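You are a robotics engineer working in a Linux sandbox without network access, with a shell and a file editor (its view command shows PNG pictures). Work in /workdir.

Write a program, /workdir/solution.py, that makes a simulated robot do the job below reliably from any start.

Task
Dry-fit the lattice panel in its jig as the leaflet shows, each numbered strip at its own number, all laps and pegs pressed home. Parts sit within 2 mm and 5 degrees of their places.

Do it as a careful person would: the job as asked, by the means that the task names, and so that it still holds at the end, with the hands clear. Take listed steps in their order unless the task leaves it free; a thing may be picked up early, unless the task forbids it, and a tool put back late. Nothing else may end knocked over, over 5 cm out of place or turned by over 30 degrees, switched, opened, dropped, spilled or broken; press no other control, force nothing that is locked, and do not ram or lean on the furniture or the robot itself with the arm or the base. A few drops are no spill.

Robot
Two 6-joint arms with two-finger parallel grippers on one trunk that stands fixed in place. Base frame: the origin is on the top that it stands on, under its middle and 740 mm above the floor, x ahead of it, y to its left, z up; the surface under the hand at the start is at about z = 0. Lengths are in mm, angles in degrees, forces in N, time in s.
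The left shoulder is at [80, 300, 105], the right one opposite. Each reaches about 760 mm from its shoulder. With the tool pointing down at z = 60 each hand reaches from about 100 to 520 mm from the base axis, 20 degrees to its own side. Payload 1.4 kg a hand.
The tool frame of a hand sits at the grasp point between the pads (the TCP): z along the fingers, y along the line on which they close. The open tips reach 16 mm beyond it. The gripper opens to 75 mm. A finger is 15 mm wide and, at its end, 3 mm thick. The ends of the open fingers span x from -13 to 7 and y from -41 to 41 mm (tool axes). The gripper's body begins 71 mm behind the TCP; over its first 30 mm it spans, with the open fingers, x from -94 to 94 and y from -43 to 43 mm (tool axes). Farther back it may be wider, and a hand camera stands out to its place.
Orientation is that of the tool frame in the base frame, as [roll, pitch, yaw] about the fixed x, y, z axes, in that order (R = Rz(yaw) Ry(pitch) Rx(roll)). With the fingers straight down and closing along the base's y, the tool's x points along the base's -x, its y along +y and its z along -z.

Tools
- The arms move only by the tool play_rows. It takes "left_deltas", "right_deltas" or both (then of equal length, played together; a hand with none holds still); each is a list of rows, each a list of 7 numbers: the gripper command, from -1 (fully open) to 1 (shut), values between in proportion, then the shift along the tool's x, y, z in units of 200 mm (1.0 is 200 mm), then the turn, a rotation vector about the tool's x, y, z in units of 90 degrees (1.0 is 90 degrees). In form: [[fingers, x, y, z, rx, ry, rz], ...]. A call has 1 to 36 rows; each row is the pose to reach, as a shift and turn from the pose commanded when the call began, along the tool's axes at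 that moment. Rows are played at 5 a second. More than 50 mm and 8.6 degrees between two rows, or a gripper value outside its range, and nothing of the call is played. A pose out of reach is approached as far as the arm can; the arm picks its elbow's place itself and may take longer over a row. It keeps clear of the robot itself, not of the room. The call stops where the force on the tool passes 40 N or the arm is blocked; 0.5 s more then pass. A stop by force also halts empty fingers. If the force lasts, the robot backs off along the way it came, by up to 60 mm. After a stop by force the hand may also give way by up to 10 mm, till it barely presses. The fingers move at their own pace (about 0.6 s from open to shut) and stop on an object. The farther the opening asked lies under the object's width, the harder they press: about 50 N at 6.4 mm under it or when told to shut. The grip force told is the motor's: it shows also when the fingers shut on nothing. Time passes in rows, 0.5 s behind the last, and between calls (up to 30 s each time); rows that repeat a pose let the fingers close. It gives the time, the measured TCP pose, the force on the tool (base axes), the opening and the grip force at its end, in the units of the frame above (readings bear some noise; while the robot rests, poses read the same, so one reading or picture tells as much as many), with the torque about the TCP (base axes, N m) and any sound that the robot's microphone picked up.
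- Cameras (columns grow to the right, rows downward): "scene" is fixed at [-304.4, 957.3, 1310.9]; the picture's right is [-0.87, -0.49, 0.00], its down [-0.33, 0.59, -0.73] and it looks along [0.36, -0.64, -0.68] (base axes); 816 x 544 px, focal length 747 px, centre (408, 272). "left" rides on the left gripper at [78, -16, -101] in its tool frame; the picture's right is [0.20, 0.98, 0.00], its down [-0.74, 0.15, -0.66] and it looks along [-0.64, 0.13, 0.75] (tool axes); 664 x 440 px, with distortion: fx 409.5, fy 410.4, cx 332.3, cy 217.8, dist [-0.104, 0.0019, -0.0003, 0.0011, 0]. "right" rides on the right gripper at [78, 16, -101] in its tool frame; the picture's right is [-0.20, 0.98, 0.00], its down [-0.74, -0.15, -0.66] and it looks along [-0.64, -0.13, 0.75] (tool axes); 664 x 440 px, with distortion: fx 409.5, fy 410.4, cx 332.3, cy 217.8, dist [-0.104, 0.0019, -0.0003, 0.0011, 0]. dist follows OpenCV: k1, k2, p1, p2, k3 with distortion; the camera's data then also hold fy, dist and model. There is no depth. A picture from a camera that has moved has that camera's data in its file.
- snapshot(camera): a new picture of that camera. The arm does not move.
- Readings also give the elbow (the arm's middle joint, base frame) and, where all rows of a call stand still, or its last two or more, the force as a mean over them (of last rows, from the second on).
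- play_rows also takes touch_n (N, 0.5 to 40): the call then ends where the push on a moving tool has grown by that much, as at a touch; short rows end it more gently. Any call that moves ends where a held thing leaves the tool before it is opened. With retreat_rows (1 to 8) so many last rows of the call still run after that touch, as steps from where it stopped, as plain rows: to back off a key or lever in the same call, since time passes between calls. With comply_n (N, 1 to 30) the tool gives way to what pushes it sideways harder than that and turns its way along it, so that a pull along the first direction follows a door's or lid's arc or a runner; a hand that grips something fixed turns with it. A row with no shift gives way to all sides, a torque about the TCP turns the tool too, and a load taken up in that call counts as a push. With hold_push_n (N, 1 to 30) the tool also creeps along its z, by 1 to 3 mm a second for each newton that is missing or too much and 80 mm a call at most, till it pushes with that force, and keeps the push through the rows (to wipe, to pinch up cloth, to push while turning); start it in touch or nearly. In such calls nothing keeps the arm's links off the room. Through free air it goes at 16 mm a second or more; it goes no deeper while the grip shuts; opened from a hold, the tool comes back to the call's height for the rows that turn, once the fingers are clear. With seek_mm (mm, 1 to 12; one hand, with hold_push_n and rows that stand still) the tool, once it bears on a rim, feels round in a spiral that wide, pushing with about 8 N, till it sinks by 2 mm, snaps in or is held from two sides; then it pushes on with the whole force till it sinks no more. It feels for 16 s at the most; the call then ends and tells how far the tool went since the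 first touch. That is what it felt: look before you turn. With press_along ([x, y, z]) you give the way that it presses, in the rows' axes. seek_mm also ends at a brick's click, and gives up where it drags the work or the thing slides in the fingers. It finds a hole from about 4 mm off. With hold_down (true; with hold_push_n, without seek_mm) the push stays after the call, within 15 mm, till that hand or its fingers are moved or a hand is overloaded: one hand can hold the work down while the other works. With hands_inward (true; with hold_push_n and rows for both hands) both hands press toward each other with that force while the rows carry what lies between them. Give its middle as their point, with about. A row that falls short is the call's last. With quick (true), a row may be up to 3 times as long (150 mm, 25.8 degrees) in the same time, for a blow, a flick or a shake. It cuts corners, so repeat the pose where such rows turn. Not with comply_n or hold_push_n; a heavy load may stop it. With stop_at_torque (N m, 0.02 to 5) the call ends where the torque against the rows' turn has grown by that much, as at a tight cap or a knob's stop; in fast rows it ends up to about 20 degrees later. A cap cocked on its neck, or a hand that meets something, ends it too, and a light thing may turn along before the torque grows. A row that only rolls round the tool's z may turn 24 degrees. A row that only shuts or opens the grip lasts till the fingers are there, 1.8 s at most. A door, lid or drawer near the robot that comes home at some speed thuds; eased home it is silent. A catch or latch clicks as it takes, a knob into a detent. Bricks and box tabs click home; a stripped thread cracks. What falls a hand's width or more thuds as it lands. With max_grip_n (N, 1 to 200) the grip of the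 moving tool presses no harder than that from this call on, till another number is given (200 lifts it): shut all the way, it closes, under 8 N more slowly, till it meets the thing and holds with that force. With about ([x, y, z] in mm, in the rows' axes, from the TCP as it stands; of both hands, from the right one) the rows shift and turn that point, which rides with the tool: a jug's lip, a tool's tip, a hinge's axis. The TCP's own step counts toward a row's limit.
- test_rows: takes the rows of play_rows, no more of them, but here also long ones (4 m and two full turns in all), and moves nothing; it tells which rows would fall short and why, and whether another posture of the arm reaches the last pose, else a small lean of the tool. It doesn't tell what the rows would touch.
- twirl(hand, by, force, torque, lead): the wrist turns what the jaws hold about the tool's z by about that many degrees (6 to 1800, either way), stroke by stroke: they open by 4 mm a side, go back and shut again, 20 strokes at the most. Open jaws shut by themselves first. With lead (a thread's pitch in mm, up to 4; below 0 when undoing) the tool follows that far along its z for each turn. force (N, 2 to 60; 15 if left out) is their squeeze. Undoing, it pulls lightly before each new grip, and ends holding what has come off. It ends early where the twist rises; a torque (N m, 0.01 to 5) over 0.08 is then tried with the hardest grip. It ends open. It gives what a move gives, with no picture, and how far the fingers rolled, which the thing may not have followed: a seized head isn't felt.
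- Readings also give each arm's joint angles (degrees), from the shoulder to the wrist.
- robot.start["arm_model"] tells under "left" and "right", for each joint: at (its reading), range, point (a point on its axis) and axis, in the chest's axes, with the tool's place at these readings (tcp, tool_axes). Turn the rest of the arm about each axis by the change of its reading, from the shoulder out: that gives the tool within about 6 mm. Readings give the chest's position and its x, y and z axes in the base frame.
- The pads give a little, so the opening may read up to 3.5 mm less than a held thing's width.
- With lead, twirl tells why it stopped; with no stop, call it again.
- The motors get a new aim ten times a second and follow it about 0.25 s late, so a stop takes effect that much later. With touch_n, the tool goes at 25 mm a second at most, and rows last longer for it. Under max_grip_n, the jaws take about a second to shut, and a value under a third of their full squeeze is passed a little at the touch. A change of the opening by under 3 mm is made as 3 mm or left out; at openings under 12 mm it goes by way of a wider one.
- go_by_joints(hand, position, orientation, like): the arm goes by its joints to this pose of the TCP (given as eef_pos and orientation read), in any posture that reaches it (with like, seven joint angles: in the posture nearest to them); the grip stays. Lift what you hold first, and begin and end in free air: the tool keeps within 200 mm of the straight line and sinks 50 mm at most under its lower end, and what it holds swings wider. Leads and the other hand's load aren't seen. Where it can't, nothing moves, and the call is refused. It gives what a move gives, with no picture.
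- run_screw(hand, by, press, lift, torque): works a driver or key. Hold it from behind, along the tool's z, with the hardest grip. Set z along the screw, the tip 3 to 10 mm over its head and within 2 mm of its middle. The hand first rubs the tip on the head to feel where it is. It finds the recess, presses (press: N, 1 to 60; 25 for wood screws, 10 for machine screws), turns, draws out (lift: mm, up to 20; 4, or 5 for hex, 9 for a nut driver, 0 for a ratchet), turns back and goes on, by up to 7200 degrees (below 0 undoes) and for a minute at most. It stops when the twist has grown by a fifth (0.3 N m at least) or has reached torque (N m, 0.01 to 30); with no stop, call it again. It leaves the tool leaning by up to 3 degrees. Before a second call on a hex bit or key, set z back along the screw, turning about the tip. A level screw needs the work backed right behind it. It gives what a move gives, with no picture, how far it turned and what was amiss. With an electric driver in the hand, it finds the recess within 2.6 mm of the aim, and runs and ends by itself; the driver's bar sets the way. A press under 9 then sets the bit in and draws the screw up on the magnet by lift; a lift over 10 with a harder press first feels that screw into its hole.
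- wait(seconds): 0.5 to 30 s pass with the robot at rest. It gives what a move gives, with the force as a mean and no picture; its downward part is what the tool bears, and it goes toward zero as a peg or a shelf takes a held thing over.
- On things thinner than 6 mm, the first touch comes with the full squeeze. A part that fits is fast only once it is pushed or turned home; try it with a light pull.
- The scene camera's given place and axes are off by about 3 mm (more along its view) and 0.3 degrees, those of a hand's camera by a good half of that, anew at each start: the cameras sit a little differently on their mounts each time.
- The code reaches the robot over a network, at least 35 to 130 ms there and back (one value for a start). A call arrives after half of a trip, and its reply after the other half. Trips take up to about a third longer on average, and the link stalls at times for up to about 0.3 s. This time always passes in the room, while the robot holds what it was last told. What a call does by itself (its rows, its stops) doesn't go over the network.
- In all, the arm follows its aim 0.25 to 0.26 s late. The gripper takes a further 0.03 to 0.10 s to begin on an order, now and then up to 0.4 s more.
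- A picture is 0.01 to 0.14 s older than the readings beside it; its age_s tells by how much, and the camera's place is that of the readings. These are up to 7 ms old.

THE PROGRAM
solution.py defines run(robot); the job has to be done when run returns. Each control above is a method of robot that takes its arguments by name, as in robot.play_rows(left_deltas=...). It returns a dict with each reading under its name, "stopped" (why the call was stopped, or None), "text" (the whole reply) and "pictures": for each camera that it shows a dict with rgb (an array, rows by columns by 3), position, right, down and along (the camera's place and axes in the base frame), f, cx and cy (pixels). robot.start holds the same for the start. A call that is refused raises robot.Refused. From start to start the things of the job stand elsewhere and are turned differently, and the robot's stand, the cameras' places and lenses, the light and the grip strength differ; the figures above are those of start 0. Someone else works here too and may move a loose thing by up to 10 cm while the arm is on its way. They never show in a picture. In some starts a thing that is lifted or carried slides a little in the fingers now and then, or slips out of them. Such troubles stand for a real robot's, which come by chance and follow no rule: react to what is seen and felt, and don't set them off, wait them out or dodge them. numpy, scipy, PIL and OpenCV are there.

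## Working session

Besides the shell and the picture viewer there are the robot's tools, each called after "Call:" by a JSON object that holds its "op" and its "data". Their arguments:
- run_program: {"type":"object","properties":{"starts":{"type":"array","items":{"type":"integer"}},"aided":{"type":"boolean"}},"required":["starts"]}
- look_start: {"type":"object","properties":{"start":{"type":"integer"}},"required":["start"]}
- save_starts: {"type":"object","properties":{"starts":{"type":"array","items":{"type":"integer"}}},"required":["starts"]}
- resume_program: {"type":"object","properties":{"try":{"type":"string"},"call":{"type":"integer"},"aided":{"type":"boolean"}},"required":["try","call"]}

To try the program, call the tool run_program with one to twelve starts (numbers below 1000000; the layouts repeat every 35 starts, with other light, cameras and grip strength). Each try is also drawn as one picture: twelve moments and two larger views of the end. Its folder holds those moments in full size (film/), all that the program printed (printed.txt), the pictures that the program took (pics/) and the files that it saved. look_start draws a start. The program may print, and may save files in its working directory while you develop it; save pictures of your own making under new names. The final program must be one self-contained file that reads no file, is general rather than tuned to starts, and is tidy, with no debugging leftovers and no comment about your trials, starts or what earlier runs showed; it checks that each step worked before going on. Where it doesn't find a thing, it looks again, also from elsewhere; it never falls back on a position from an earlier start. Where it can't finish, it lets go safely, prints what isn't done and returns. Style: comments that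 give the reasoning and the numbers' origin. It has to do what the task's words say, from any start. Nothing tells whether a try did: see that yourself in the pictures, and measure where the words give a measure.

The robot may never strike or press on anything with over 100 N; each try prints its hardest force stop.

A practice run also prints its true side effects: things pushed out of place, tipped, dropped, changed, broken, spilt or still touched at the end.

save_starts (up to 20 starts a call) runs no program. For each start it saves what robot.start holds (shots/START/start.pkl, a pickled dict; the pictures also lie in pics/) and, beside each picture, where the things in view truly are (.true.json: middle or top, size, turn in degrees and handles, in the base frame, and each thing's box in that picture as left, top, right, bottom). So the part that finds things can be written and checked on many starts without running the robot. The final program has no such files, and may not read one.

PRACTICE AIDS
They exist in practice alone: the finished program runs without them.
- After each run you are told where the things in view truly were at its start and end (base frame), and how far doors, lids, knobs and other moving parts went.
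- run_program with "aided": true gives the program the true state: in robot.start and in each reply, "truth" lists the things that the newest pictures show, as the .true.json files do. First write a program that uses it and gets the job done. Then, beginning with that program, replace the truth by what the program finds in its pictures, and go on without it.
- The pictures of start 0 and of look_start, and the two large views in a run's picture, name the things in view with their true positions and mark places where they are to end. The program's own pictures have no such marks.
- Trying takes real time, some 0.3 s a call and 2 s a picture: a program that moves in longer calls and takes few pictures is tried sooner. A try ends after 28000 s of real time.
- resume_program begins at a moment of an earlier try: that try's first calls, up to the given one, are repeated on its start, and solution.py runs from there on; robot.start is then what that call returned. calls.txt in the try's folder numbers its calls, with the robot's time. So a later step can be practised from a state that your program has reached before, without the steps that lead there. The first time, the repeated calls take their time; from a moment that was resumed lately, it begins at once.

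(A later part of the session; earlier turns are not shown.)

```bash
cd /workdir && ls -la src dev && wc -l src/*.py
```

```text
dev:
total 112
drwxr-xr-x 2 agent agent 4096 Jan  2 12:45 .
drwxr-xr-x 9 agent agent 4096 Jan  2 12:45 ..
-rw-r--r-- 1 agent agent 5734 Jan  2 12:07 base.py
-rw-r--r-- 1 agent agent 3348 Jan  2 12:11 boot.py
-rwxr-xr-x 1 agent agent  180 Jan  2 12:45 build.sh
-rw-r--r-- 1 agent agent 2999 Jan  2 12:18 cal0.py
-rw-r--r-- 1 agent agent 1689 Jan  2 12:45 dbg.py
-rw-r--r-- 1 agent agent  793 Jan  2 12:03 e1.py
-rw-r--r-- 1 agent agent  920 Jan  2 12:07 e2.py
-rw-r--r-- 1 agent agent  347 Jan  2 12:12 e3.py
-rw-r--r-- 1 agent agent 1063 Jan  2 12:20 e4.py
-rw-r--r-- 1 agent agent  615 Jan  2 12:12 fing.py
-rw-r--r-- 1 agent agent 3257 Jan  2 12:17 geo0.py
-rw-r--r-- 1 agent agent  977 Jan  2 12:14 geo1.py
-rw-r--r-- 1 agent agent 1134 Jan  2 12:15 geo2.py
-rw-r--r-- 1 agent agent 3926 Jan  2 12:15 geo3.py
-rw-r--r-- 1 agent agent 2163 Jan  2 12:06 kin0.py
-rw-r--r-- 1 agent agent 1055 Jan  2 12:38 lib.py
-rw-r--r-- 1 agent agent  704 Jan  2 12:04 mont.py
-rw-r--r-- 1 agent agent 2140 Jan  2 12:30 ovl.py
-rw-r--r-- 1 agent agent  984 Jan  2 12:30 rect.py
-rw-r--r-- 1 agent agent 1650 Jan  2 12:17 stat.py
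-rw-r--r-- 1 agent agent 1696 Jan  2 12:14 tri.py
-rw-r--r-- 1 agent agent 9355 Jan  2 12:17 vis0.py
-rw-r--r-- 1 agent agent  464 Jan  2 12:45 x1.py

src:
total 88
drwxr-xr-x 2 agent agent  4096 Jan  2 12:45 .
drwxr-xr-x 9 agent agent  4096 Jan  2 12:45 ..
-rw-r--r-- 1 agent agent  2297 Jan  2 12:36 a_geometry.py
-rw-r--r-- 1 agent agent  9077 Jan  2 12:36 b_things.py
-rw-r--r-- 1 agent agent 12305 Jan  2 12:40 c_vision.py
-rw-r--r-- 1 agent agent 15941 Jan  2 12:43 d_arm.py
-rw-r--r-- 1 agent agent  6516 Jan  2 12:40 e_finding.py
-rw-r--r-- 1 agent agent  8136 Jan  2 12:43 f_planning.py
-rw-r--r-- 1 agent agent 15959 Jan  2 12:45 g_workshop.py
   68 src/a_geometry.py
  210 src/b_things.py
  224 src/c_vision.py
  325 src/d_arm.py
  120 src/e_finding.py
  160 src/f_planning.py
  323 src/g_workshop.py
 1430 total
```

```bash
cd /workdir && cat src/a_geometry.py src/b_things.py src/c_vision.py
```

```text
"""Dry-fits the lattice panel: stiles, rails, pegs, numbered cross strips, long strips.

Lengths are in mm, angles in degrees, forces in N. The world frame is the jig's: its origin lies
on the bench under the jig's middle, y runs along the stiles toward number 1, and z is up.
"""
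import itertools

import cv2
import numpy as np
from scipy.optimize import linear_sum_assignment
from scipy.spatial import ConvexHull
from scipy.spatial.transform import Rotation

# ------------------------------------------------------------------------------------------------
# Poses (4 x 4 matrices; all helpers also take stacks of them)
# ------------------------------------------------------------------------------------------------

X, Y, Z = range(3)
norm = np.linalg.norm


def pose(place=(0, 0, 0), axes=np.eye(3)):
    place = np.asarray(place, float)
    T = np.zeros(np.broadcast_shapes(place.shape[:-1], np.shape(axes)[:-2]) + (4, 4))
    T[..., :3, :3], T[..., :3, 3], T[..., 3, 3] = axes, place, 1
    return T


def shift(x=0, y=0, z=0):
    return pose(np.stack(np.broadcast_arrays(x, y, z), -1))


def turn(axis, degrees):
    c, s = np.cos(np.radians(degrees)), np.sin(np.radians(degrees))
    i, j = (axis + 1) % 3, (axis + 2) % 3
    T = np.zeros(np.shape(c) + (4, 4))
    T[..., i, i], T[..., i, j], T[..., j, i], T[..., j, j] = c, -s, s, c
    T[..., axis, axis] = T[..., 3, 3] = 1
    return T


def inv(T):
    axes = np.swapaxes(T[..., :3, :3], -1, -2)
    return pose(-(axes @ T[..., :3, 3:])[..., 0], axes)


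def apply(T, points):
    """Maps points (N x 3) by a pose, or by each pose of a stack."""
    moved = np.asarray(points, float) @ np.swapaxes(T[..., :3, :3], -1, -2)
    return moved + (T[:3, 3] if T.ndim == 2 else T[..., None, :3, 3])


def twist(x):
    """The pose of a shift x[:3] and a rotation vector x[3:]."""
    x = np.asarray(x, float)
    axes = Rotation.from_rotvec(np.radians(x[..., 3:]).reshape(-1, 3)).as_matrix()
    return pose(x[..., :3], axes.reshape(x.shape[:-1] + (3, 3)))


def untwist(T):
    vector = Rotation.from_matrix(T[..., :3, :3].reshape(-1, 3, 3)).as_rotvec(degrees=True)
    return np.concatenate([T[..., :3, 3], vector.reshape(T.shape[:-2] + (3,))], -1)


def variances(*deviations):
    return np.diag(np.square(deviations, dtype=float))


# ------------------------------------------------------------------------------------------------
# The kit and the room. All sizes were measured in pictures from the robot's cameras.
# ------------------------------------------------------------------------------------------------

BENCH, PINE, PLY, WOOD, DOWEL, INK, STEEL, HOLE, BLACK, PAPER = range(10)
COLOURS = np.array([(100, 104, 102), (178, 152, 88), (182, 165, 128), (135, 90, 68),
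                    (160, 120, 82), (100, 84, 40), (125, 125, 112), (45, 30, 24), (50, 50, 48),
                    (170, 170, 160)], float)

PITCH = 36        # of the lattice
TALLY = 3.7       # from one tally bar to the next, on the jig and on the strips
FLOOR = 12        # the jig's floor
FENCE = 18        # top of its fences
FRAME = 28        # top of stiles and rails in the jig
POCKET = (83.5, 173.5)
BENCH_AREA = (-395, 425, -600, 600)


class Shape:
    """Convex pieces to draw, points on their edges to measure, and blocks to keep clear of."""

    def __init__(self):
        self.pieces, self.blocks = [], []
        self.corners = np.zeros((0, 3))
        self.edges = np.zeros((0, 7))  # point, direction, material if it outlines a flat mark

    def hull(self, corners, material):
        corners = np.asarray(corners, float)
        planes = np.unique(ConvexHull(corners).equations.round(6), axis=0)
        self.pieces.append((corners, planes, material))
        self.corners = np.vstack([self.corners, corners])

    def line(self, a, b, step=3.1, mark=-1):
        a, b = np.array(a, float), np.array(b, float)
        count = max(1, round(norm(b - a) / step))
        rows = [np.r_[a + (b - a) * (k + .5) / count, (b - a) / norm(b - a), mark]
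                for k in range(count)]
        self.edges = np.vstack([self.edges, rows])

    def loft(self, rings, material, step=3.1):
        """A convex piece through polygons of equally many corners."""
        self.hull(np.vstack(rings), material)
        for ring in rings:
            for a, b in zip(ring, np.roll(ring, 1, 0)):
                self.line(a, b, step)
        for lower, upper in zip(rings, rings[1:]):
            for a, b in zip(lower, upper):
                self.line(a, b, step)

    def box(self, xs, ys, zs, material, step=3.1):
        outline = [(xs[0], ys[0]), (xs[1], ys[0]), (xs[1], ys[1]), (xs[0], ys[1])]
        self.loft([[(x, y, z) for x, y in outline] for z in zs], material, step)

    def disc(self, x, y, z, radius, material):
        rim = circle(radius, z) + (x, y, 0)
        for a, b in zip(rim, np.roll(rim, 1, 0)):
            self.line(a, b, mark=material)


def circle(radius, z):
    angles = np.radians(np.arange(0, 360, 30))
    return np.c_[radius * 1.02 * np.cos(angles), radius * 1.02 * np.sin(angles), np.full(12, z)]


def lands(half, cuts, width):
    """The stretches of -half..half that are left between cuts of that width."""
    ends = [-half] + [cut + side * width / 2 for cut in cuts for side in (-1, 1)] + [half]
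    return list(zip(ends[::2], ends[1::2]))


def block(xs, ys, zs):
    """An obstacle: pose of its middle, half sizes, and a radius that it is blown up by."""
    return pose(np.mean([xs, ys, zs], 1)), np.ptp([xs, ys, zs], axis=1) / 2, 0


def capsule(a, b, radius):
    a, b = np.array(a, float), np.array(b, float)
    axes = np.linalg.svd((b - a)[None])[2].T
    return pose((a + b) / 2, axes), np.array([norm(b - a) / 2, 0, 0]), radius


NUMBER_Y = {n: (4 - n) * PITCH for n in range(1, 8)}
CROSS_SLOTS = [shift(25 + 41 * k, 290, 7) @ turn(Z, 90) for k in range(-3, 4)]
LONG_SLOTS = [shift(170 + 19 * k, 0, 7) @ turn(Z, 90) for k in (-1, 1)]
PEG_SLOTS = [shift(25 + 45 * k, 405, 5) for k in (-1.5, -.5, .5, 1.5)]


def jig_shape():
    shape = Shape()
    base = (-111.5, 111.5), (-189.5, 189.5), (0, FLOOR)
    shape.box(*base, PLY, 6)
    shape.blocks.append(block(*base))
    for side in (-1, 1):
        for axis, outer, half in ((X, 109.5, 187.5), (Y, 187.5, POCKET[X])):
            inner = POCKET[axis]  # with a lead-in chamfer, 1.6 wide and 2.1 high
            profile = np.array([(inner, FLOOR), (outer, FLOOR), (outer, FENCE),
                                (inner + 1.6, FENCE), (inner, FENCE - 2.1)]) * (side, 1)
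            shape.loft([np.insert(profile, 1 - axis, end, 1) for end in (-half, half)], PINE, 5)
            spans = [(side * inner, side * outer), (-half, half)][::1 - 2 * axis]
            shape.blocks.append(block(*spans, (FLOOR, FENCE)))
        for y in (-165.2, 165.2):
            shape.disc(side * 97.5, y, FENCE, 3.6, STEEL)
        for number, middle in NUMBER_Y.items():
            for y in middle + TALLY * (np.arange(number) - (number - 1) / 2):
                shape.line((side * 87, y, FENCE), (side * 92, y, FENCE), 2.5, INK)
    return shape


def rack_shape(slots, half_x, half_y, half_slot):
    """A board of 12 mm with slots along y, 7.5 wide and 5 deep."""
    shape = Shape()
    x, y = np.mean(slots, 0)[:2, 3]
    xs = (x - half_x, x + half_x)
    shape.box(xs, (y - half_y, y + half_y), (0, 7), PINE, 6)
    shape.blocks.append(block(xs, (y - half_y, y + half_y), (0, 12)))
    for a, b in lands(half_x, [slot[0, 3] - x for slot in slots], 7.5):
        shape.box((x + a, x + b), (y - half_slot, y + half_slot), (7, 12), PINE, 6)
    for side in (-1, 1):
        shape.box(xs, (y + side * half_slot, y + side * half_y), (7, 12), PINE, 6)
    return shape


def peg_block_shape():
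    shape = Shape()
    spans = (-65, 115), (389, 421), (0, 16)
    shape.box(*spans, PINE, 4)
    shape.blocks.append(block(*spans))
    return shape


def leaflet_shape():
    """The leaflet leans back behind the long strips. It only hides things and is in the way."""
    shape = Shape()
    shape.hull([(x, y, z) for x, z in ((212, 0), (390, 260), (425, 260), (425, 0))
                for y in (-220, 220)], PAPER)
    face = shift(215) @ turn(Y, 36) @ shift(60, 0, 150)
    shape.blocks.append((face, np.array([60, 218, 155]), 0))
    return shape


def room_shape():
    shape = Shape()
    far = (-2000, 2000)
    shape.blocks = [block(far, far, (-200, 0)),                 # the bench
                    block((428, 900), far, far),                # the wall behind the leaflet
                    block(far, (-1200, -608), far),             # the wall beside the loose parts
                    block((-220, 430), (625, 1500), (0, 50)),   # the kit on the next table
                    block((200, 430), (690, 1500), (0, 260))]   # and its leaflet
    return shape


def frame_shape(half, shoulder, notches, lap):
    """A stile or rail: 32 x 16, notches 7 deep on its +y side, a half lap at each end."""
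    shape = Shape()
    shape.box((-shoulder, shoulder), (-16, 9), (0, 16), WOOD)
    for xs in lands(shoulder, notches, 7.2):
        shape.box(xs, (9, 16), (0, 16), WOOD)
    for side in (-1, 1):
        shape.box((side * shoulder, side * half), (-16, 16), lap, WOOD)
        shape.disc(side * (half - 16), 0, lap[1], 4.1, HOLE)
    return shape


def strip_shape(half, notches, back, teeth):
    """A strip of 6 x 18 on edge: unbroken over the heights of back, notched over those of teeth."""
    shape = Shape()
    shape.box((-half, half), (-3, 3), back, WOOD)
    for xs in lands(half, notches, 6.8):
        shape.box(xs, (-3, 3), teeth, WOOD)
    return shape


def peg_shape():
    shape = Shape()
    shape.loft([circle(2.8, 0), circle(4, 1.5), circle(4, 33.5), circle(2.8, 35)], DOWEL)
    return shape


class Kind:
    """A kind of part. Its frame lies under its middle, with x along its length.

    holds: where along x the fingers find unbroken sides; depth: how far down they may reach
    before a rack or fence is in the way; alike: the turns that leave the part as it was.
    """

    def __init__(self, name, count, shape, holds, depth, alike):
        self.name, self.count, self.shape = name, count, shape
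        self.holds, self.depth, self.alike = holds, depth, alike
        self.length, self.width, self.height = np.ptp(shape.corners, axis=0)
        shape.blocks.append(block(*zip(shape.corners.min(0), shape.corners.max(0))))


SEVEN, TWO = sorted(NUMBER_Y.values()), (-PITCH / 2, PITCH / 2)
STILE = Kind('stile', 2, frame_shape(173, 140.6, SEVEN, (0, 8)),
             (-90, -54, -18, 18, 54, 90), 8, turn(Z, [0]))
RAIL = Kind('rail', 2, frame_shape(83, 50.4, TWO, (8, 16)), (-36, 0, 36), 8, turn(Z, [0]))
PEG = Kind('peg', 4, peg_shape(), (0,), 14, turn(Z, np.arange(0, 360, 15)))
CROSS = Kind('cross strip', 7, strip_shape(57.5, TWO, (0, 8.7), (8.7, 18)),
             (-34, -5, 0, 5, 34), 10.5, turn(Z, [0, 180]))
LONG = Kind('long strip', 2, strip_shape(147.5, SEVEN, (9.3, 18), (0, 9.3)),
            (-90, -54, -18, 18, 54, 90), 10.5, turn(Z, [0, 180]))
KINDS = (STILE, RAIL, PEG, CROSS, LONG)
SLOTS = {CROSS: CROSS_SLOTS, LONG: LONG_SLOTS, PEG: PEG_SLOTS}

FIXTURE = [(shape, pose()) for shape in (
    jig_shape(), rack_shape(CROSS_SLOTS, 140, 66, 59.5), rack_shape(LONG_SLOTS, 30, 162, 149.5),
    peg_block_shape())]
LEAFLET, ROOM = (leaflet_shape(), pose()), (room_shape(), pose())


# ------------------------------------------------------------------------------------------------
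# Pictures: casting rays at the model, and fitting its edges to those in a picture.
# A "thing" is a pair (shape, pose); "xy" is a ray's direction in the camera's axes, at z = 1.
# ------------------------------------------------------------------------------------------------

LUMA = np.array([.299, .587, .114])
# Brightness and two colour differences; those are weighted up as wood differs mainly in hue.
YCC = np.array([LUMA, 3 * ((1, 0, 0) - LUMA), 2 * ((0, 0, 1) - LUMA)])
TONES = COLOURS @ YCC.T
RANDOM = np.random.default_rng(0)


class View:
    """One picture. told: the camera's pose as reported; camera: its best known world pose."""

    def __init__(self, picture):
        self.rgb = picture['rgb'].astype('f4')
        self.ycc = cv2.transform(self.rgb, YCC)
        self.f = picture['f']
        self.size = np.array(self.rgb.shape[1::-1])
        self.matrix = np.array([[self.f, 0, picture['cx']],
                                [0, picture.get('fy', self.f), picture['cy']], [0, 0, 1]])
        self.dist = np.array(picture.get('dist', np.zeros(5)), float)
        axes = np.array([picture['right'], picture['down'], picture['along']]).T
        self.told = self.camera = pose(picture['position'], Rotation.from_matrix(axes).as_matrix())
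        self.hand = []  # the gripper and what it holds, where they show in the picture
        soft = np.log(cv2.GaussianBlur(self.rgb, (0, 0), .7) + 4)
        self.hue = soft[..., :2] - soft[..., 1:]  # log of red / green and of green / blue
        self.grey = np.zeros(2)                   # the hue that the grey bench has here

    def pixel(self, xy):
        x, y = xy[..., 0], xy[..., 1]
        k1, k2, p1, p2 = self.dist[:4]
        r2 = np.minimum(x * x + y * y, 2.5)  # the polynomial folds back far outside the picture
        radial = 1 + k1 * r2 + k2 * r2 * r2
        bent = np.stack([x * radial + 2 * p1 * x * y + p2 * (r2 + 2 * x * x),
                         y * radial + 2 * p2 * x * y + p1 * (r2 + 2 * y * y)], -1)
        return bent * self.matrix.diagonal()[:2] + self.matrix[:2, 2]

    def inside(self, xy, border=3):
        pixel = self.pixel(xy)
        return ((pixel >= border) & (pixel <= self.size - 1 - border)).all(-1)

    def project(self, points):
        local = apply(inv(self.camera), points)
        return local[..., :2] / np.maximum(local[..., 2:], 1), local[..., 2]

    def grid(self, step):
        """The rays of every step-th pixel, as rows by columns."""
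        pixels = np.stack(np.meshgrid(*(np.arange(0., n, step) for n in self.size)), -1)
        rays = cv2.undistortPoints(pixels.reshape(-1, 1, 2), self.matrix, self.dist)
        return rays.reshape(pixels.shape)

    def sample(self, image, xy):
        """The image's values along rays that are given as rows by columns."""
        return cv2.remap(image, self.pixel(xy).astype('f4'), None, cv2.INTER_CUBIC,
                         borderMode=cv2.BORDER_REPLICATE)

    def redness(self):
        """About 0.28 on the parts, 0.16 on the pegs, and under 0.09 on jig, racks and bench."""
        return ((self.hue - self.grey) @ (1, -.35)).astype('f4')

    def yellowness(self):
        """About 0.35 on pine, 0.15 on plywood, and 0 on the bench."""
        return ((self.hue - self.grey) @ (-.35, 1)).astype('f4')

    def on_plane(self, xy, z):
        rays = np.c_[xy, np.ones(len(xy))] @ self.camera[:3, :3].T
        return self.camera[:3, 3] + rays * (z - self.camera[2, 3]) / np.minimum(rays[:, 2:], -1e-3)


def cast(camera, things, xy, shrink=0.):
    """For each ray: depth, material, how far the face points up, and which thing it meets."""
    rays = np.c_[xy, np.ones(len(xy))]
    depth = -(camera[2, 3] + shrink) / np.minimum(rays @ camera[2, :3], -1e-3)
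    material, up, which = np.full(len(xy), BENCH), np.ones(len(xy)), np.full(len(xy), -1)
    world = inv(camera)

    def near(corners, x, y):
        if corners[:, 2].max() < 5:
            return np.zeros(0, int)
        spots = corners[:, :2] / np.maximum(corners[:, 2:], 1)
        low, high = spots.min(0), spots.max(0)
        return np.flatnonzero((x >= low[0]) & (x <= high[0]) & (y >= low[1]) & (y <= high[1]))

    for number, (shape, T) in enumerate(things):
        M = world @ T
        subset = near(apply(M, shape.corners), rays[:, 0], rays[:, 1])
        if not len(subset):
            continue
        eye, x, y, local = inv(M)[:3, 3], rays[subset, 0], rays[subset, 1], rays[subset] @ M[:3, :3]
        for corners, planes, stuff in shape.pieces:
            j = near(apply(M, corners), x, y)
            if not len(j):
                continue
            slope = planes[:, :3] @ local[j].T
            slope[np.abs(slope) < 1e-9] = 1e-9
            t = -(planes[:, :3] @ eye + planes[:, 3] + shrink)[:, None] / slope
            entries = np.where(slope < 0, t, -1e9)
            entry, leave = entries.max(0), np.where(slope > 0, t, 1e9).min(0)
            hit = (entry < leave) & (entry > 0) & (entry < depth[subset[j]])
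            i = subset[j[hit]]
            depth[i], material[i], which[i] = entry[hit], stuff, number
            up[i] = planes[entries[:, hit].argmax(0), :3] @ T[2, :3]
    return depth, material, up, which


class Edges:
    """The points on a group's edges that should show, with the colour step across each."""

    def __init__(self, view, group, others, limit=900):
        camera, things = view.camera, group + others
        rows = np.vstack([np.c_[apply(T, shape.edges[:, :3]), shape.edges[:, 3:6] @ T[:3, :3].T,
                                shape.edges[:, 6]] for shape, T in group])
        xy, depth = view.project(rows[:, :3])
        along = rows[:, 3:6] @ camera[:3, :3]
        along = along[:, :2] - xy * along[:, 2:]
        keep = np.flatnonzero((depth > 30) & view.inside(xy, 4) & (norm(along, axis=1) > .25))
        keep = keep[cast(camera, things, xy[keep], .15)[0] > depth[keep]]
        rows, xy, depth, along = rows[keep], xy[keep], depth[keep], along[keep]
        along /= norm(along, axis=1, keepdims=True)
        across = along[:, ::-1] * (-1, 1)

        # Paint the model at four spots across the edge. Light comes from above, so upright faces
        # are about half as bright. Only a clear step with nothing else close to it is of use.
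        spots = xy[:, None] + np.array([-2.6, -.7, .7, 2.6])[:, None] / view.f * across[:, None]
        behind, material, up, _ = (a.reshape(-1, 4)
                                   for a in cast(camera, things, spots.reshape(-1, 2)))
        tone = TONES[material] * (.48 + .52 * up.clip(0, 1))[..., None]
        mark = rows[:, 6].astype(int)
        tone[mark >= 0, :2] = TONES[mark[mark >= 0], None]
        steps = np.diff(tone, axis=1) / ((tone[:, 1:, :1] + tone[:, :-1, :1]) / 2 + 10)
        size = norm(steps, axis=2)
        keep = np.flatnonzero((size[:, 1] > .3) & (size[:, ::2].max(1, initial=0) < .2)
                              & (behind.min(1, initial=1e9) > depth - 12))
        if len(keep) > limit:
            keep = keep[np.linspace(0, len(keep) - 1, limit).astype(int)]
        self.view, self.count = view, len(keep)
        self.points, self.xy, self.depth = rows[keep, :3], xy[keep], depth[keep]
        self.along, self.across = along[keep], across[keep]
        self.step, self.thin = steps[keep, 1], mark[keep] == INK

    def jacobian(self, frame):
        """Pixels that each point moves across its edge for a twist of the group about frame."""
        gradient = np.c_[self.across, -(self.across * self.xy).sum(1)]
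        gradient = gradient * (self.view.f / self.depth[:, None]) @ self.view.camera[:3, :3].T
        gradient = gradient @ frame[:3, :3]
        return np.c_[gradient, np.radians(np.cross(apply(inv(frame), self.points), gradient))]

    def search(self, reach):
        """For each point, the four best fitting steps within reach: score and offset (pixels)."""
        view = self.view
        offsets = np.arange(-reach - 3, reach + 4)
        rays = self.xy[:, None] + offsets[:, None] * self.across[:, None] / view.f
        line = sum(view.sample(view.ycc, rays + t * self.along[:, None] / view.f)
                   for t in (-1, 0, 1)) / 3
        change = line[:, 4:] - line[:, :-4]  # the cameras blur colour more than brightness
        change[..., 0] = line[:, 3:-1, 0] - line[:, 1:-3, 0]
        change[self.thin] = ((line[:, 4:] + line[:, :-4]) / 2 - line[:, 2:-2])[self.thin]
        level = np.maximum(line[:, 3:-1, 0] + line[:, 1:-3, 0], 0) / 2 + 10
        wanted = self.step.copy()
        wanted[self.thin, 1:] = 0
        wanted /= norm(wanted, axis=1, keepdims=True) + 1e-9
        response = np.einsum('nkc,nc->nk', change, wanted)
        agreement = (response / (norm(change, axis=2) + .1)).clip(0, 1) ** 3
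        strength = (response / level - .04) / (.3 * norm(self.step, axis=1, keepdims=True))
        a, b, c = response[:, :-2], response[:, 1:-1], response[:, 2:]
        score = ((b >= a) & (b > c) & view.inside(rays[:, 3:-3], 2)) * \
            (strength.clip(0, 1) * agreement)[:, 1:-1]
        offset = offsets[3:-3] + ((c - a) / (2 * np.maximum(2 * b - a - c, 1e-4))).clip(-.5, .5)
        best = np.argsort(-score, axis=1)[:, :4]
        return np.take_along_axis(score, best, 1), np.take_along_axis(offset, best, 1)


class Fit:
    """The twist x about frame that lays a rigid group of things on the picture.

    prior: the covariance that x has beforehand. information: what the picture tells about x.
    share: how many of the count edge points were found, from 0 to about 0.85.
    """

    def __init__(self, view, group, others, frame, prior):
        self.x, self.information, self.share, self.count = np.zeros(6), np.zeros((6, 6)), 0., 0
        self.move = pose()
        for first in (True, False, False):
            edges = Edges(view, [(shape, self.move @ T) for shape, T in group], others)
            if edges.count < 8:
                self.share = self.count = 0
                return
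            self.improve(edges, edges.jacobian(frame @ twist(self.x)), prior, first)
            self.move = frame @ twist(self.x) @ inv(frame)

    def improve(self, edges, J, prior, first):
        spread = np.percentile(np.sqrt(np.einsum('ni,ij,nj->n', J, prior, J)), 80)
        reach = int(np.clip(2.5 * spread, 4, 70)) if first else 4
        score, offset = edges.search(reach)
        guesses, widths = np.zeros((1, 6)), (1.5, 1, .7, .7)
        if reach > 4:
            # Notches and tallies repeat, so the nearest edge may be the wrong one: draw many
            # twists from the prior, and follow up those that bring most points near an edge.
            guesses = RANDOM.multivariate_normal(np.zeros(6), prior, 80 * reach)
            guesses[0] = 0
            bins = np.arange(-reach - 8, reach + 9)
            nearness = (score[..., None] * np.exp(-(offset[..., None] - bins) ** 2 / 18)).max(1)
            index = (np.rint(guesses @ J.T).astype(int) - bins[0]).clip(0, len(bins) - 1)
            guesses = guesses[np.argsort(-nearness[np.arange(len(J)), index].sum(1))[:24]]
            widths = (4, 3, 3, 2, 2, 1.5, 1.5, 1, 1, .7)
        # Neighbouring points err alike: all together count as 40 at most, of 0.5 pixels each.
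        noise, firmness = .25 * max(1, edges.count / 40), np.linalg.inv(prior)
        for width in widths:
            misses = offset - (guesses @ J.T)[..., None]
            weights = score * np.exp(-misses ** 2 / (2 * width ** 2))
            best = weights.argmax(2)[..., None]
            weights, misses = (np.take_along_axis(a, best, 2)[..., 0] for a in (weights, misses))
            information = (J.T * weights[:, None]) @ J / noise
            pull = (weights * misses) @ J / noise - (self.x + guesses) @ firmness
            guesses = guesses + np.linalg.solve(information + firmness, pull[..., None])[..., 0]
        unlikely = np.einsum('hi,ij,hj->h', self.x + guesses, firmness, self.x + guesses)
        best = np.argmax(weights.sum(1) - 2 * noise * unlikely)
        self.x = untwist(twist(self.x) @ twist(guesses[best]))
        self.information, self.edges, self.weights = information[best], edges, weights[best]
        self.share, self.count = weights[best].mean(), edges.count
```

```bash
cd /workdir && cat src/d_arm.py
```

```text
# ------------------------------------------------------------------------------------------------
# An arm's build: the joint axes of robot.start['arm_model'], the gripper as pictures show it
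# ------------------------------------------------------------------------------------------------

SIDES = {'left': 1, 'right': -1}
UPPER_ARM, FOREARM, WRIST = 264, (-60, 245), 74
DOWN = turn(Y, 180)                     # tool axes with the fingers pointing down
TOOL = shift(-44, 0, -166.3) @ DOWN     # the TCP lies 44 mm beside the roll axis
TIP = 16                                # from the TCP to the fingertips
# Where the hand cameras are told to sit, in the tool's axes.
MOUNTS = {'left': twist([78.4, -15.8, -101.5, -34.354, -27.971, 74.70]),
          'right': twist([78.4, 15.9, -101.5, -29.514, -36.2475, 96.824])}
# The joints' ranges; the elbow is straight at 14 degrees, and is kept well bent.
LOWEST, HIGHEST = np.array([-148, -88, 26, -88, -88, -118]), np.array([148, 118, 175, 88, 88, 118])


def links(q):
    """The frames behind the six joints, seen from the arm's root; the last one is the tool's."""
    q = np.moveaxis(q, -1, 0)
    return list(itertools.accumulate(
        [turn(Z, q[0]), shift(20) @ turn(Y, q[1]), shift(z=UPPER_ARM) @ turn(Y, q[2]),
         shift(FOREARM[0], 0, FOREARM[1]) @ turn(Y, q[3] - 180), shift(z=-WRIST) @ turn(X, q[4]),
         turn(Z, q[5]) @ TOOL], np.matmul))


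def joints(tool):
    """The joint angles for a tool pose seen from the root, elbow up; NaN where out of reach."""
    flange = tool @ inv(TOOL)
    x, y, z = np.moveaxis(flange[..., :3, 3], -1, 0)
    swing = np.arctan2(y, x)
    M = turn(Z, -np.degrees(swing)) @ flange
    pitch = np.arctan2(M[..., 0, 2], M[..., 2, 2])
    out, up = np.hypot(x, y) - 20 + WRIST * np.sin(pitch), z + WRIST * np.cos(pitch)
    forearm = np.hypot(*FOREARM)
    cosine = (out ** 2 + up ** 2 - UPPER_ARM ** 2 - forearm ** 2) / (2 * UPPER_ARM * forearm)
    bend = np.arccos(np.where(np.abs(cosine) <= 1, cosine, np.nan))
    shoulder = np.arctan2(out, up) - np.arctan2(forearm * np.sin(bend),
                                                UPPER_ARM + forearm * cosine)
    elbow = bend + np.arctan2(-FOREARM[0], FOREARM[1])
    return np.degrees(np.stack([swing, shoulder, elbow, pitch + np.pi - shoulder - elbow,
                                np.arcsin(-M[..., 1, 2].clip(-1, 1)),
                                np.arctan2(M[..., 1, 0], M[..., 1, 1])], -1))


def leeway(q):
    """Degrees to the nearest joint limit."""
    return np.nan_to_num(np.minimum(q - LOWEST, HIGHEST - q).min(-1), nan=-99)


def torques(frames, point, force):
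    """What a force at a point does to each joint (N m), all seen from the arm's root."""
    axes = np.stack([T[..., :3, axis] for T, axis in zip(frames, (Z, Y, Y, Y, X))]
                    + [-frames[5][..., :3, Z]], -2)
    pivots = np.stack([T[..., :3, 3] for T in frames[:5] + frames[4:5]], -2)
    return (np.cross(point[..., None, :] - pivots, force) * axes).sum(-1) / 1000


def own_weight(q):
    """The joint torques of the arm's own weight. Rough masses do, as only their trend is used."""
    frames = links(q)
    _, shoulder, elbow, wrist, yaw, tool = (T[..., :3, 3] for T in frames)
    masses = ((1, (shoulder + elbow) / 2, 1.4), (2, (elbow + wrist) / 2, 1), (3, yaw, .4),
              (5, .36 * tool + .64 * yaw, .9))
    return sum(torques(frames, point, (0, 0, -9.81 * kg)) * (np.arange(6) <= last)
               for last, point, kg in masses)


# A finger by its cross-sections: tool z, x of its back edge, thickness. Its front is at x = 5.5.
FINGER = np.array([(16, -6, 2.7), (-10, -22, 8.5), (-35, -48, 19), (-62, -94, 30)])


def gripper_shape(opening):
    """What the gripper hides in its own camera's picture, with 2 mm to spare."""
    shape = Shape()
    for side in (-1, 1):
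        rings = [[(x, side * (opening / 2 + y), z + 2) for x in (back - 2, 7.5)
                  for y in (-2, thickness + 2)] for z, back, thickness in FINGER]
        for lower, upper in zip(rings, rings[1:]):
            shape.hull(lower + upper, BLACK)
        shape.hull([(x, side * y, z) for x in (-94, 7.5) for z in (-52, -80)
                    for y in (opening / 2 - 2, opening / 2 + 29)], BLACK)
    shape.hull([(x, y - opening / 2, z) for x in (-3, 7) for y in (-28, 38) for z in (-61, -75)],
               BLACK)
    shape.hull([(x, y, z) for x in (0, 5) for y in (-70, 70) for z in (-68, -90)], BLACK)
    return shape


def hand_balls(side, opening):
    """Balls (x, y, z, radius) that fill the hand, in the tool's axes; bulky bits get some room."""
    balls = []
    for z in (14.6, 11, 6.5, 1, -6, -14, -24, -37, -54):
        back, thickness = (np.interp(-z, -FINGER[:, 0], FINGER[:, k]) for k in (1, 2))
        radius = thickness / 2
        balls += [(x, sign * (opening / 2 + radius), z, radius) for sign in (-1, 1)
                  for x in np.linspace(back + radius, 5.5 - radius, 4)]
    balls += [(x, y, -77, 19) for x in (-80, -44, -8) for y in (-32, 0, 32)]
    balls += [(-44, 0, z, 38) for z in (-110, -145)]
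    balls += [(x, -SIDES[side] * 16, -115, radius) for x, radius in ((20, 14), (50, 14), (87, 27))]
    return np.array(balls)


# Balls that fill the arm, for each link of links() in its own axes, with 5 mm to spare.
LINK_BALLS = {1: [(0, 0, z, 45) for z in (70, 135, 200)] + [(0, 0, 264, 62)],
              2: [(-55, 0, 35, 55), (-60, 0, 105, 43), (-60, 0, 175, 40), (-60, 0, 245, 45)],
              3: [(0, 0, -WRIST, 42), (85, 0, -WRIST, 46)]}
# Folded up and back, the arm is clear of the bench, of the walls and of the other arm's work.
PARKED = np.array([20, -45, 100, 84, 0, 0])


class Calibration:
    """Where the tool truly is for given readings, learnt from pictures of the jig.

    The unknowns, six of each, with what is usual for these arms: the pose of the root, the
    joints' zero errors, their bending under load (degrees per N m), their play (degrees to either
    side), and the pose of the camera on its mount.
    """

    USUAL = np.array([0] * 12 + [0, .04, 0, .75, .8, 0] + [.13, .04, .03, .05, .06, .03] + [0] * 6)
    SPREAD = np.array([8, 8, 5, .7, .7, .7, 1.5, 1, 1, 2.5, 3, 3, 0, .04, .06, .3, .3, 0,
                       .06, .03, .03, .03, .03, .03, 1.2, 1.2, 1.2, .17, .17, .17])
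    SCATTER = np.array([.3, .3, .3, .06, .06, .06])  # what this model leaves unexplained

    def __init__(self, root, mount):
        self.nominal_root, self.nominal_mount = root, mount
        self.z = np.zeros(len(self.USUAL))  # the unknowns, in units of their spread
        self.covariance = np.eye(len(self.z))
        self.sightings = []

    def unknowns(self, z=None):
        return np.split(self.USUAL + self.SPREAD * (self.z if z is None else z), 5, -1)

    @property
    def root(self):
        return self.nominal_root @ twist(self.unknowns()[0])

    @property
    def mount(self):
        return self.nominal_mount @ twist(self.unknowns()[4])

    def true_joints(self, q, heading=0, z=None):
        _, zero, bending, play, _ = self.unknowns(z)
        return q + zero + bending * own_weight(q) - play * heading

    def readings(self, true, heading=0):
        q = 2 * true - self.true_joints(true, heading)
        return q + true - self.true_joints(q, heading)

    def tool(self, q, heading=0):
        return self.root @ links(self.true_joints(q, heading))[-1]

    def camera(self, q, heading, z):
        root, *_, mount = self.unknowns(z)
        return (self.nominal_root @ twist(root) @ links(self.true_joints(q, heading, z))[-1]
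                @ self.nominal_mount @ twist(mount))

    def slopes(self, q, heading):
        """The camera's poses for stacked readings, and their twists for each unknown."""
        step = 1e-3
        trials = self.z + np.vstack([0 * self.z, step * np.eye(len(self.z))])
        cameras = self.camera(q[:, None], heading[:, None], trials)
        twists = untwist(inv(cameras[:, :1]) @ cameras[:, 1:])
        return cameras[:, 0], twists.swapaxes(1, 2) / step

    def expect(self, q, heading):
        """The camera's pose, and the covariance of a twist about it."""
        (camera,), (J,) = self.slopes(q[None], heading[None])
        return camera, J @ self.covariance @ J.T + variances(*2 * self.SCATTER)

    def learn(self, q, heading, camera, information):
        """Adds a measured camera pose. Those taken near the newest one count most."""
        self.sightings.append((q, heading, camera, np.linalg.inv(information + 1e-6 * np.eye(6))))
        qs, headings, cameras, covariances = (np.array(a) for a in zip(*self.sightings))
        distance = np.tanh(norm(qs - q, axis=1) / 30)
        firmness = np.linalg.inv(covariances + variances(*self.SCATTER)
                                 * (1 + 8 * distance[:, None, None]))
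        for count in range(4):
            expected, J = self.slopes(qs, headings)
            misses = untwist(inv(expected) @ cameras)
            surprise = np.einsum('ni,nij,nj->n', misses, firmness, misses) if count else 0 * distance
            weighted = J.swapaxes(1, 2) @ firmness / (1 + surprise / 16)[:, None, None]
            self.covariance = np.linalg.inv((weighted @ J).sum(0) + np.eye(len(self.z)))
            self.z = self.z + self.covariance @ ((weighted @ misses[..., None]).sum(0)[:, 0]
                                                 - self.z)


class Trouble(Exception):
    """A step didn't go as planned; the caller looks again and makes a new plan."""


class Arm:
    """Moves one arm along paths of joint readings. Poses given to it are true world poses."""

    FRICTION = np.array([.25, .5, .45, .3, .3, .3])   # degrees by which the joints trail
    STIFFNESS = np.radians([80, 80, 80, 15, 15, 15])  # N m per degree of that trailing

    def __init__(self, robot, side):
        self.robot, self.side = robot, side
        self.root = shift(60, 300 * SIDES[side], 105)  # in the base frame
        self.calibration = self.load = None
        self.heading = np.zeros(6)  # which way each joint last moved, -1 to 1
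        self.opening = 75
        self.read(robot.start)
        self.plan = self.aim = self.q  # where the joints should be, and what they are told
        self.adrift = True             # the pose that the robot counts rows from isn't known

    def read(self, reply):
        axes = Rotation.from_euler('xyz', reply[self.side + '_orientation'], degrees=True)
        self.q = joints(inv(self.root) @ pose(reply[self.side + '_eef_pos'], axes.as_matrix()))
        self.gap = reply[self.side + '_opening']
        self.force = np.array(reply[self.side + '_contact_force'])

    @property
    def tool(self):
        return self.calibration.tool(self.q, self.heading)

    @property
    def planned(self):
        return self.calibration.tool(self.plan, self.heading)

    def solve(self, tools, heading=0):
        true = joints(inv(self.calibration.root) @ tools)
        return self.calibration.readings(true, heading)

    def anchor(self):
        """Rows count from the commanded pose; go_by_joints is the way to set that outright."""
        tool = self.root @ links(self.plan)[-1]
        angles = Rotation.from_matrix(tool[:3, :3]).as_euler('xyz', degrees=True)
        try:
            self.read(self.robot.go_by_joints(hand=self.side, position=tool[:3, 3].tolist(),
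                                              orientation=angles.tolist()))
        except self.robot.Refused:
            return
        self.aim, self.adrift = self.plan, False

    def play(self, aims):
        """Sends joint aims as rows, five a second."""
        for start in range(0, len(aims), 36):
            batch = np.array(aims[start:start + 36])
            steps = untwist(inv(links(self.aim)[-1]) @ links(batch)[-1])
            rows = np.c_[np.full(len(batch), 1 - self.opening / 37.5),
                         steps[:, :3] / 200, steps[:, 3:] / 90]
            before = self.q
            try:
                reply = self.robot.play_rows(**{self.side + '_deltas': rows.tolist()})
            except self.robot.Refused as refusal:
                self.plan = self.aim
                raise Trouble(f'the {self.side} arm refused a move: {refusal}')
            self.read(reply)
            # A joint turns back only once its aim has crossed the band of friction.
            follower = before
            for aim in batch:
                moved = follower.clip(aim - self.FRICTION, aim + self.FRICTION) - follower
                follower, self.heading = follower + moved, (self.heading + moved / .15).clip(-1, 1)
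            self.aim = batch[-1]
            if reply['stopped'] or 'out of reach' in reply['text']:
                self.plan = self.aim = self.q
                self.adrift = True
                raise Trouble(f'the {self.side} arm was stopped: {reply["stopped"] or "at its reach"}')

    def follow(self, path, extra=0):
        """Plays a path with each aim a little ahead of its joint, to make up for the friction."""
        lead = (self.aim - self.plan).clip(-self.FRICTION, self.FRICTION)
        aims = []
        for step in np.diff([self.plan, *path], axis=0):
            lead = (lead + step / .08 * self.FRICTION).clip(-self.FRICTION, self.FRICTION)
            aims.append(lead)
        self.plan = path[-1]
        self.play(path + np.array(aims) + extra)

    def sweep(self, waypoints):
        """Goes through waypoints by the joints, easing in and out so that no corner is cut."""
        path = []
        for a, b in zip([self.plan, *waypoints], waypoints):
            tools = links(np.linspace(a, b, 11))[-1]
            steps = untwist(inv(tools[:-1]) @ tools[1:])
            # Rows may be 50 mm and 8.6 degrees apart; the easing is 1.5 times as fast mid-way.
            rows = 15 * max(norm(steps[:, :3], axis=1).max() / 42,
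                            norm(steps[:, 3:], axis=1).max() / 7.2)
            t = np.linspace(0, 1, int(rows) + 3)[1:, None]
            path += list(a + (b - a) * t * t * (3 - 2 * t))
        self.follow(np.array(path + path[-1:]))

    def line(self, target, step=8):
        """The readings along a straight line of the tool, so many mm apart at the most."""
        start = self.planned
        way = untwist(inv(start) @ target)
        count = int(max(norm(way[:3]) / step, norm(way[3:]) / step * 3)) + 1
        path = self.solve(start @ twist(way * np.arange(1, count + 1)[:, None] / count),
                          self.heading)
        if leeway(path).min() < 0:
            raise Trouble(f'the {self.side} arm does not reach that far')
        return path

    def move(self, *targets, step=8):
        start, path = self.plan, []
        try:
            for target in targets:
                path += list(self.line(target, step))
                self.plan = path[-1]
        finally:
            self.plan = start
        self.follow(np.array(path + path[-1:]))

    def settle(self, target, tolerance=.7, tries=3):
        """Works the joints that have stuck short of a pose or gone past it."""
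        for _ in range(tries):
            miss = untwist(inv(target) @ self.tool)
            if norm(miss[:3]) < tolerance and norm(miss[3:]) < tolerance / 2:
                return
            self.plan = self.solve(target, self.heading)
            error, lead = self.plan - self.q, self.aim - self.q
            lead = np.sign(error) * np.maximum(lead * np.sign(error), .8 * self.FRICTION)
            self.play([np.where(np.abs(error) > .07, self.plan + lead, self.q)] * 2)

    def pushing(self, point, force):
        """How far the aims have to lie beyond the joints to exert a force at a point."""
        root = inv(self.calibration.root)
        frames = links(self.calibration.true_joints(self.plan))
        return torques(frames, apply(root, point), root[:3, :3] @ force) / self.STIFFNESS

    def grip(self, opening):
        self.opening = opening
        self.play([self.aim] * 3)
```

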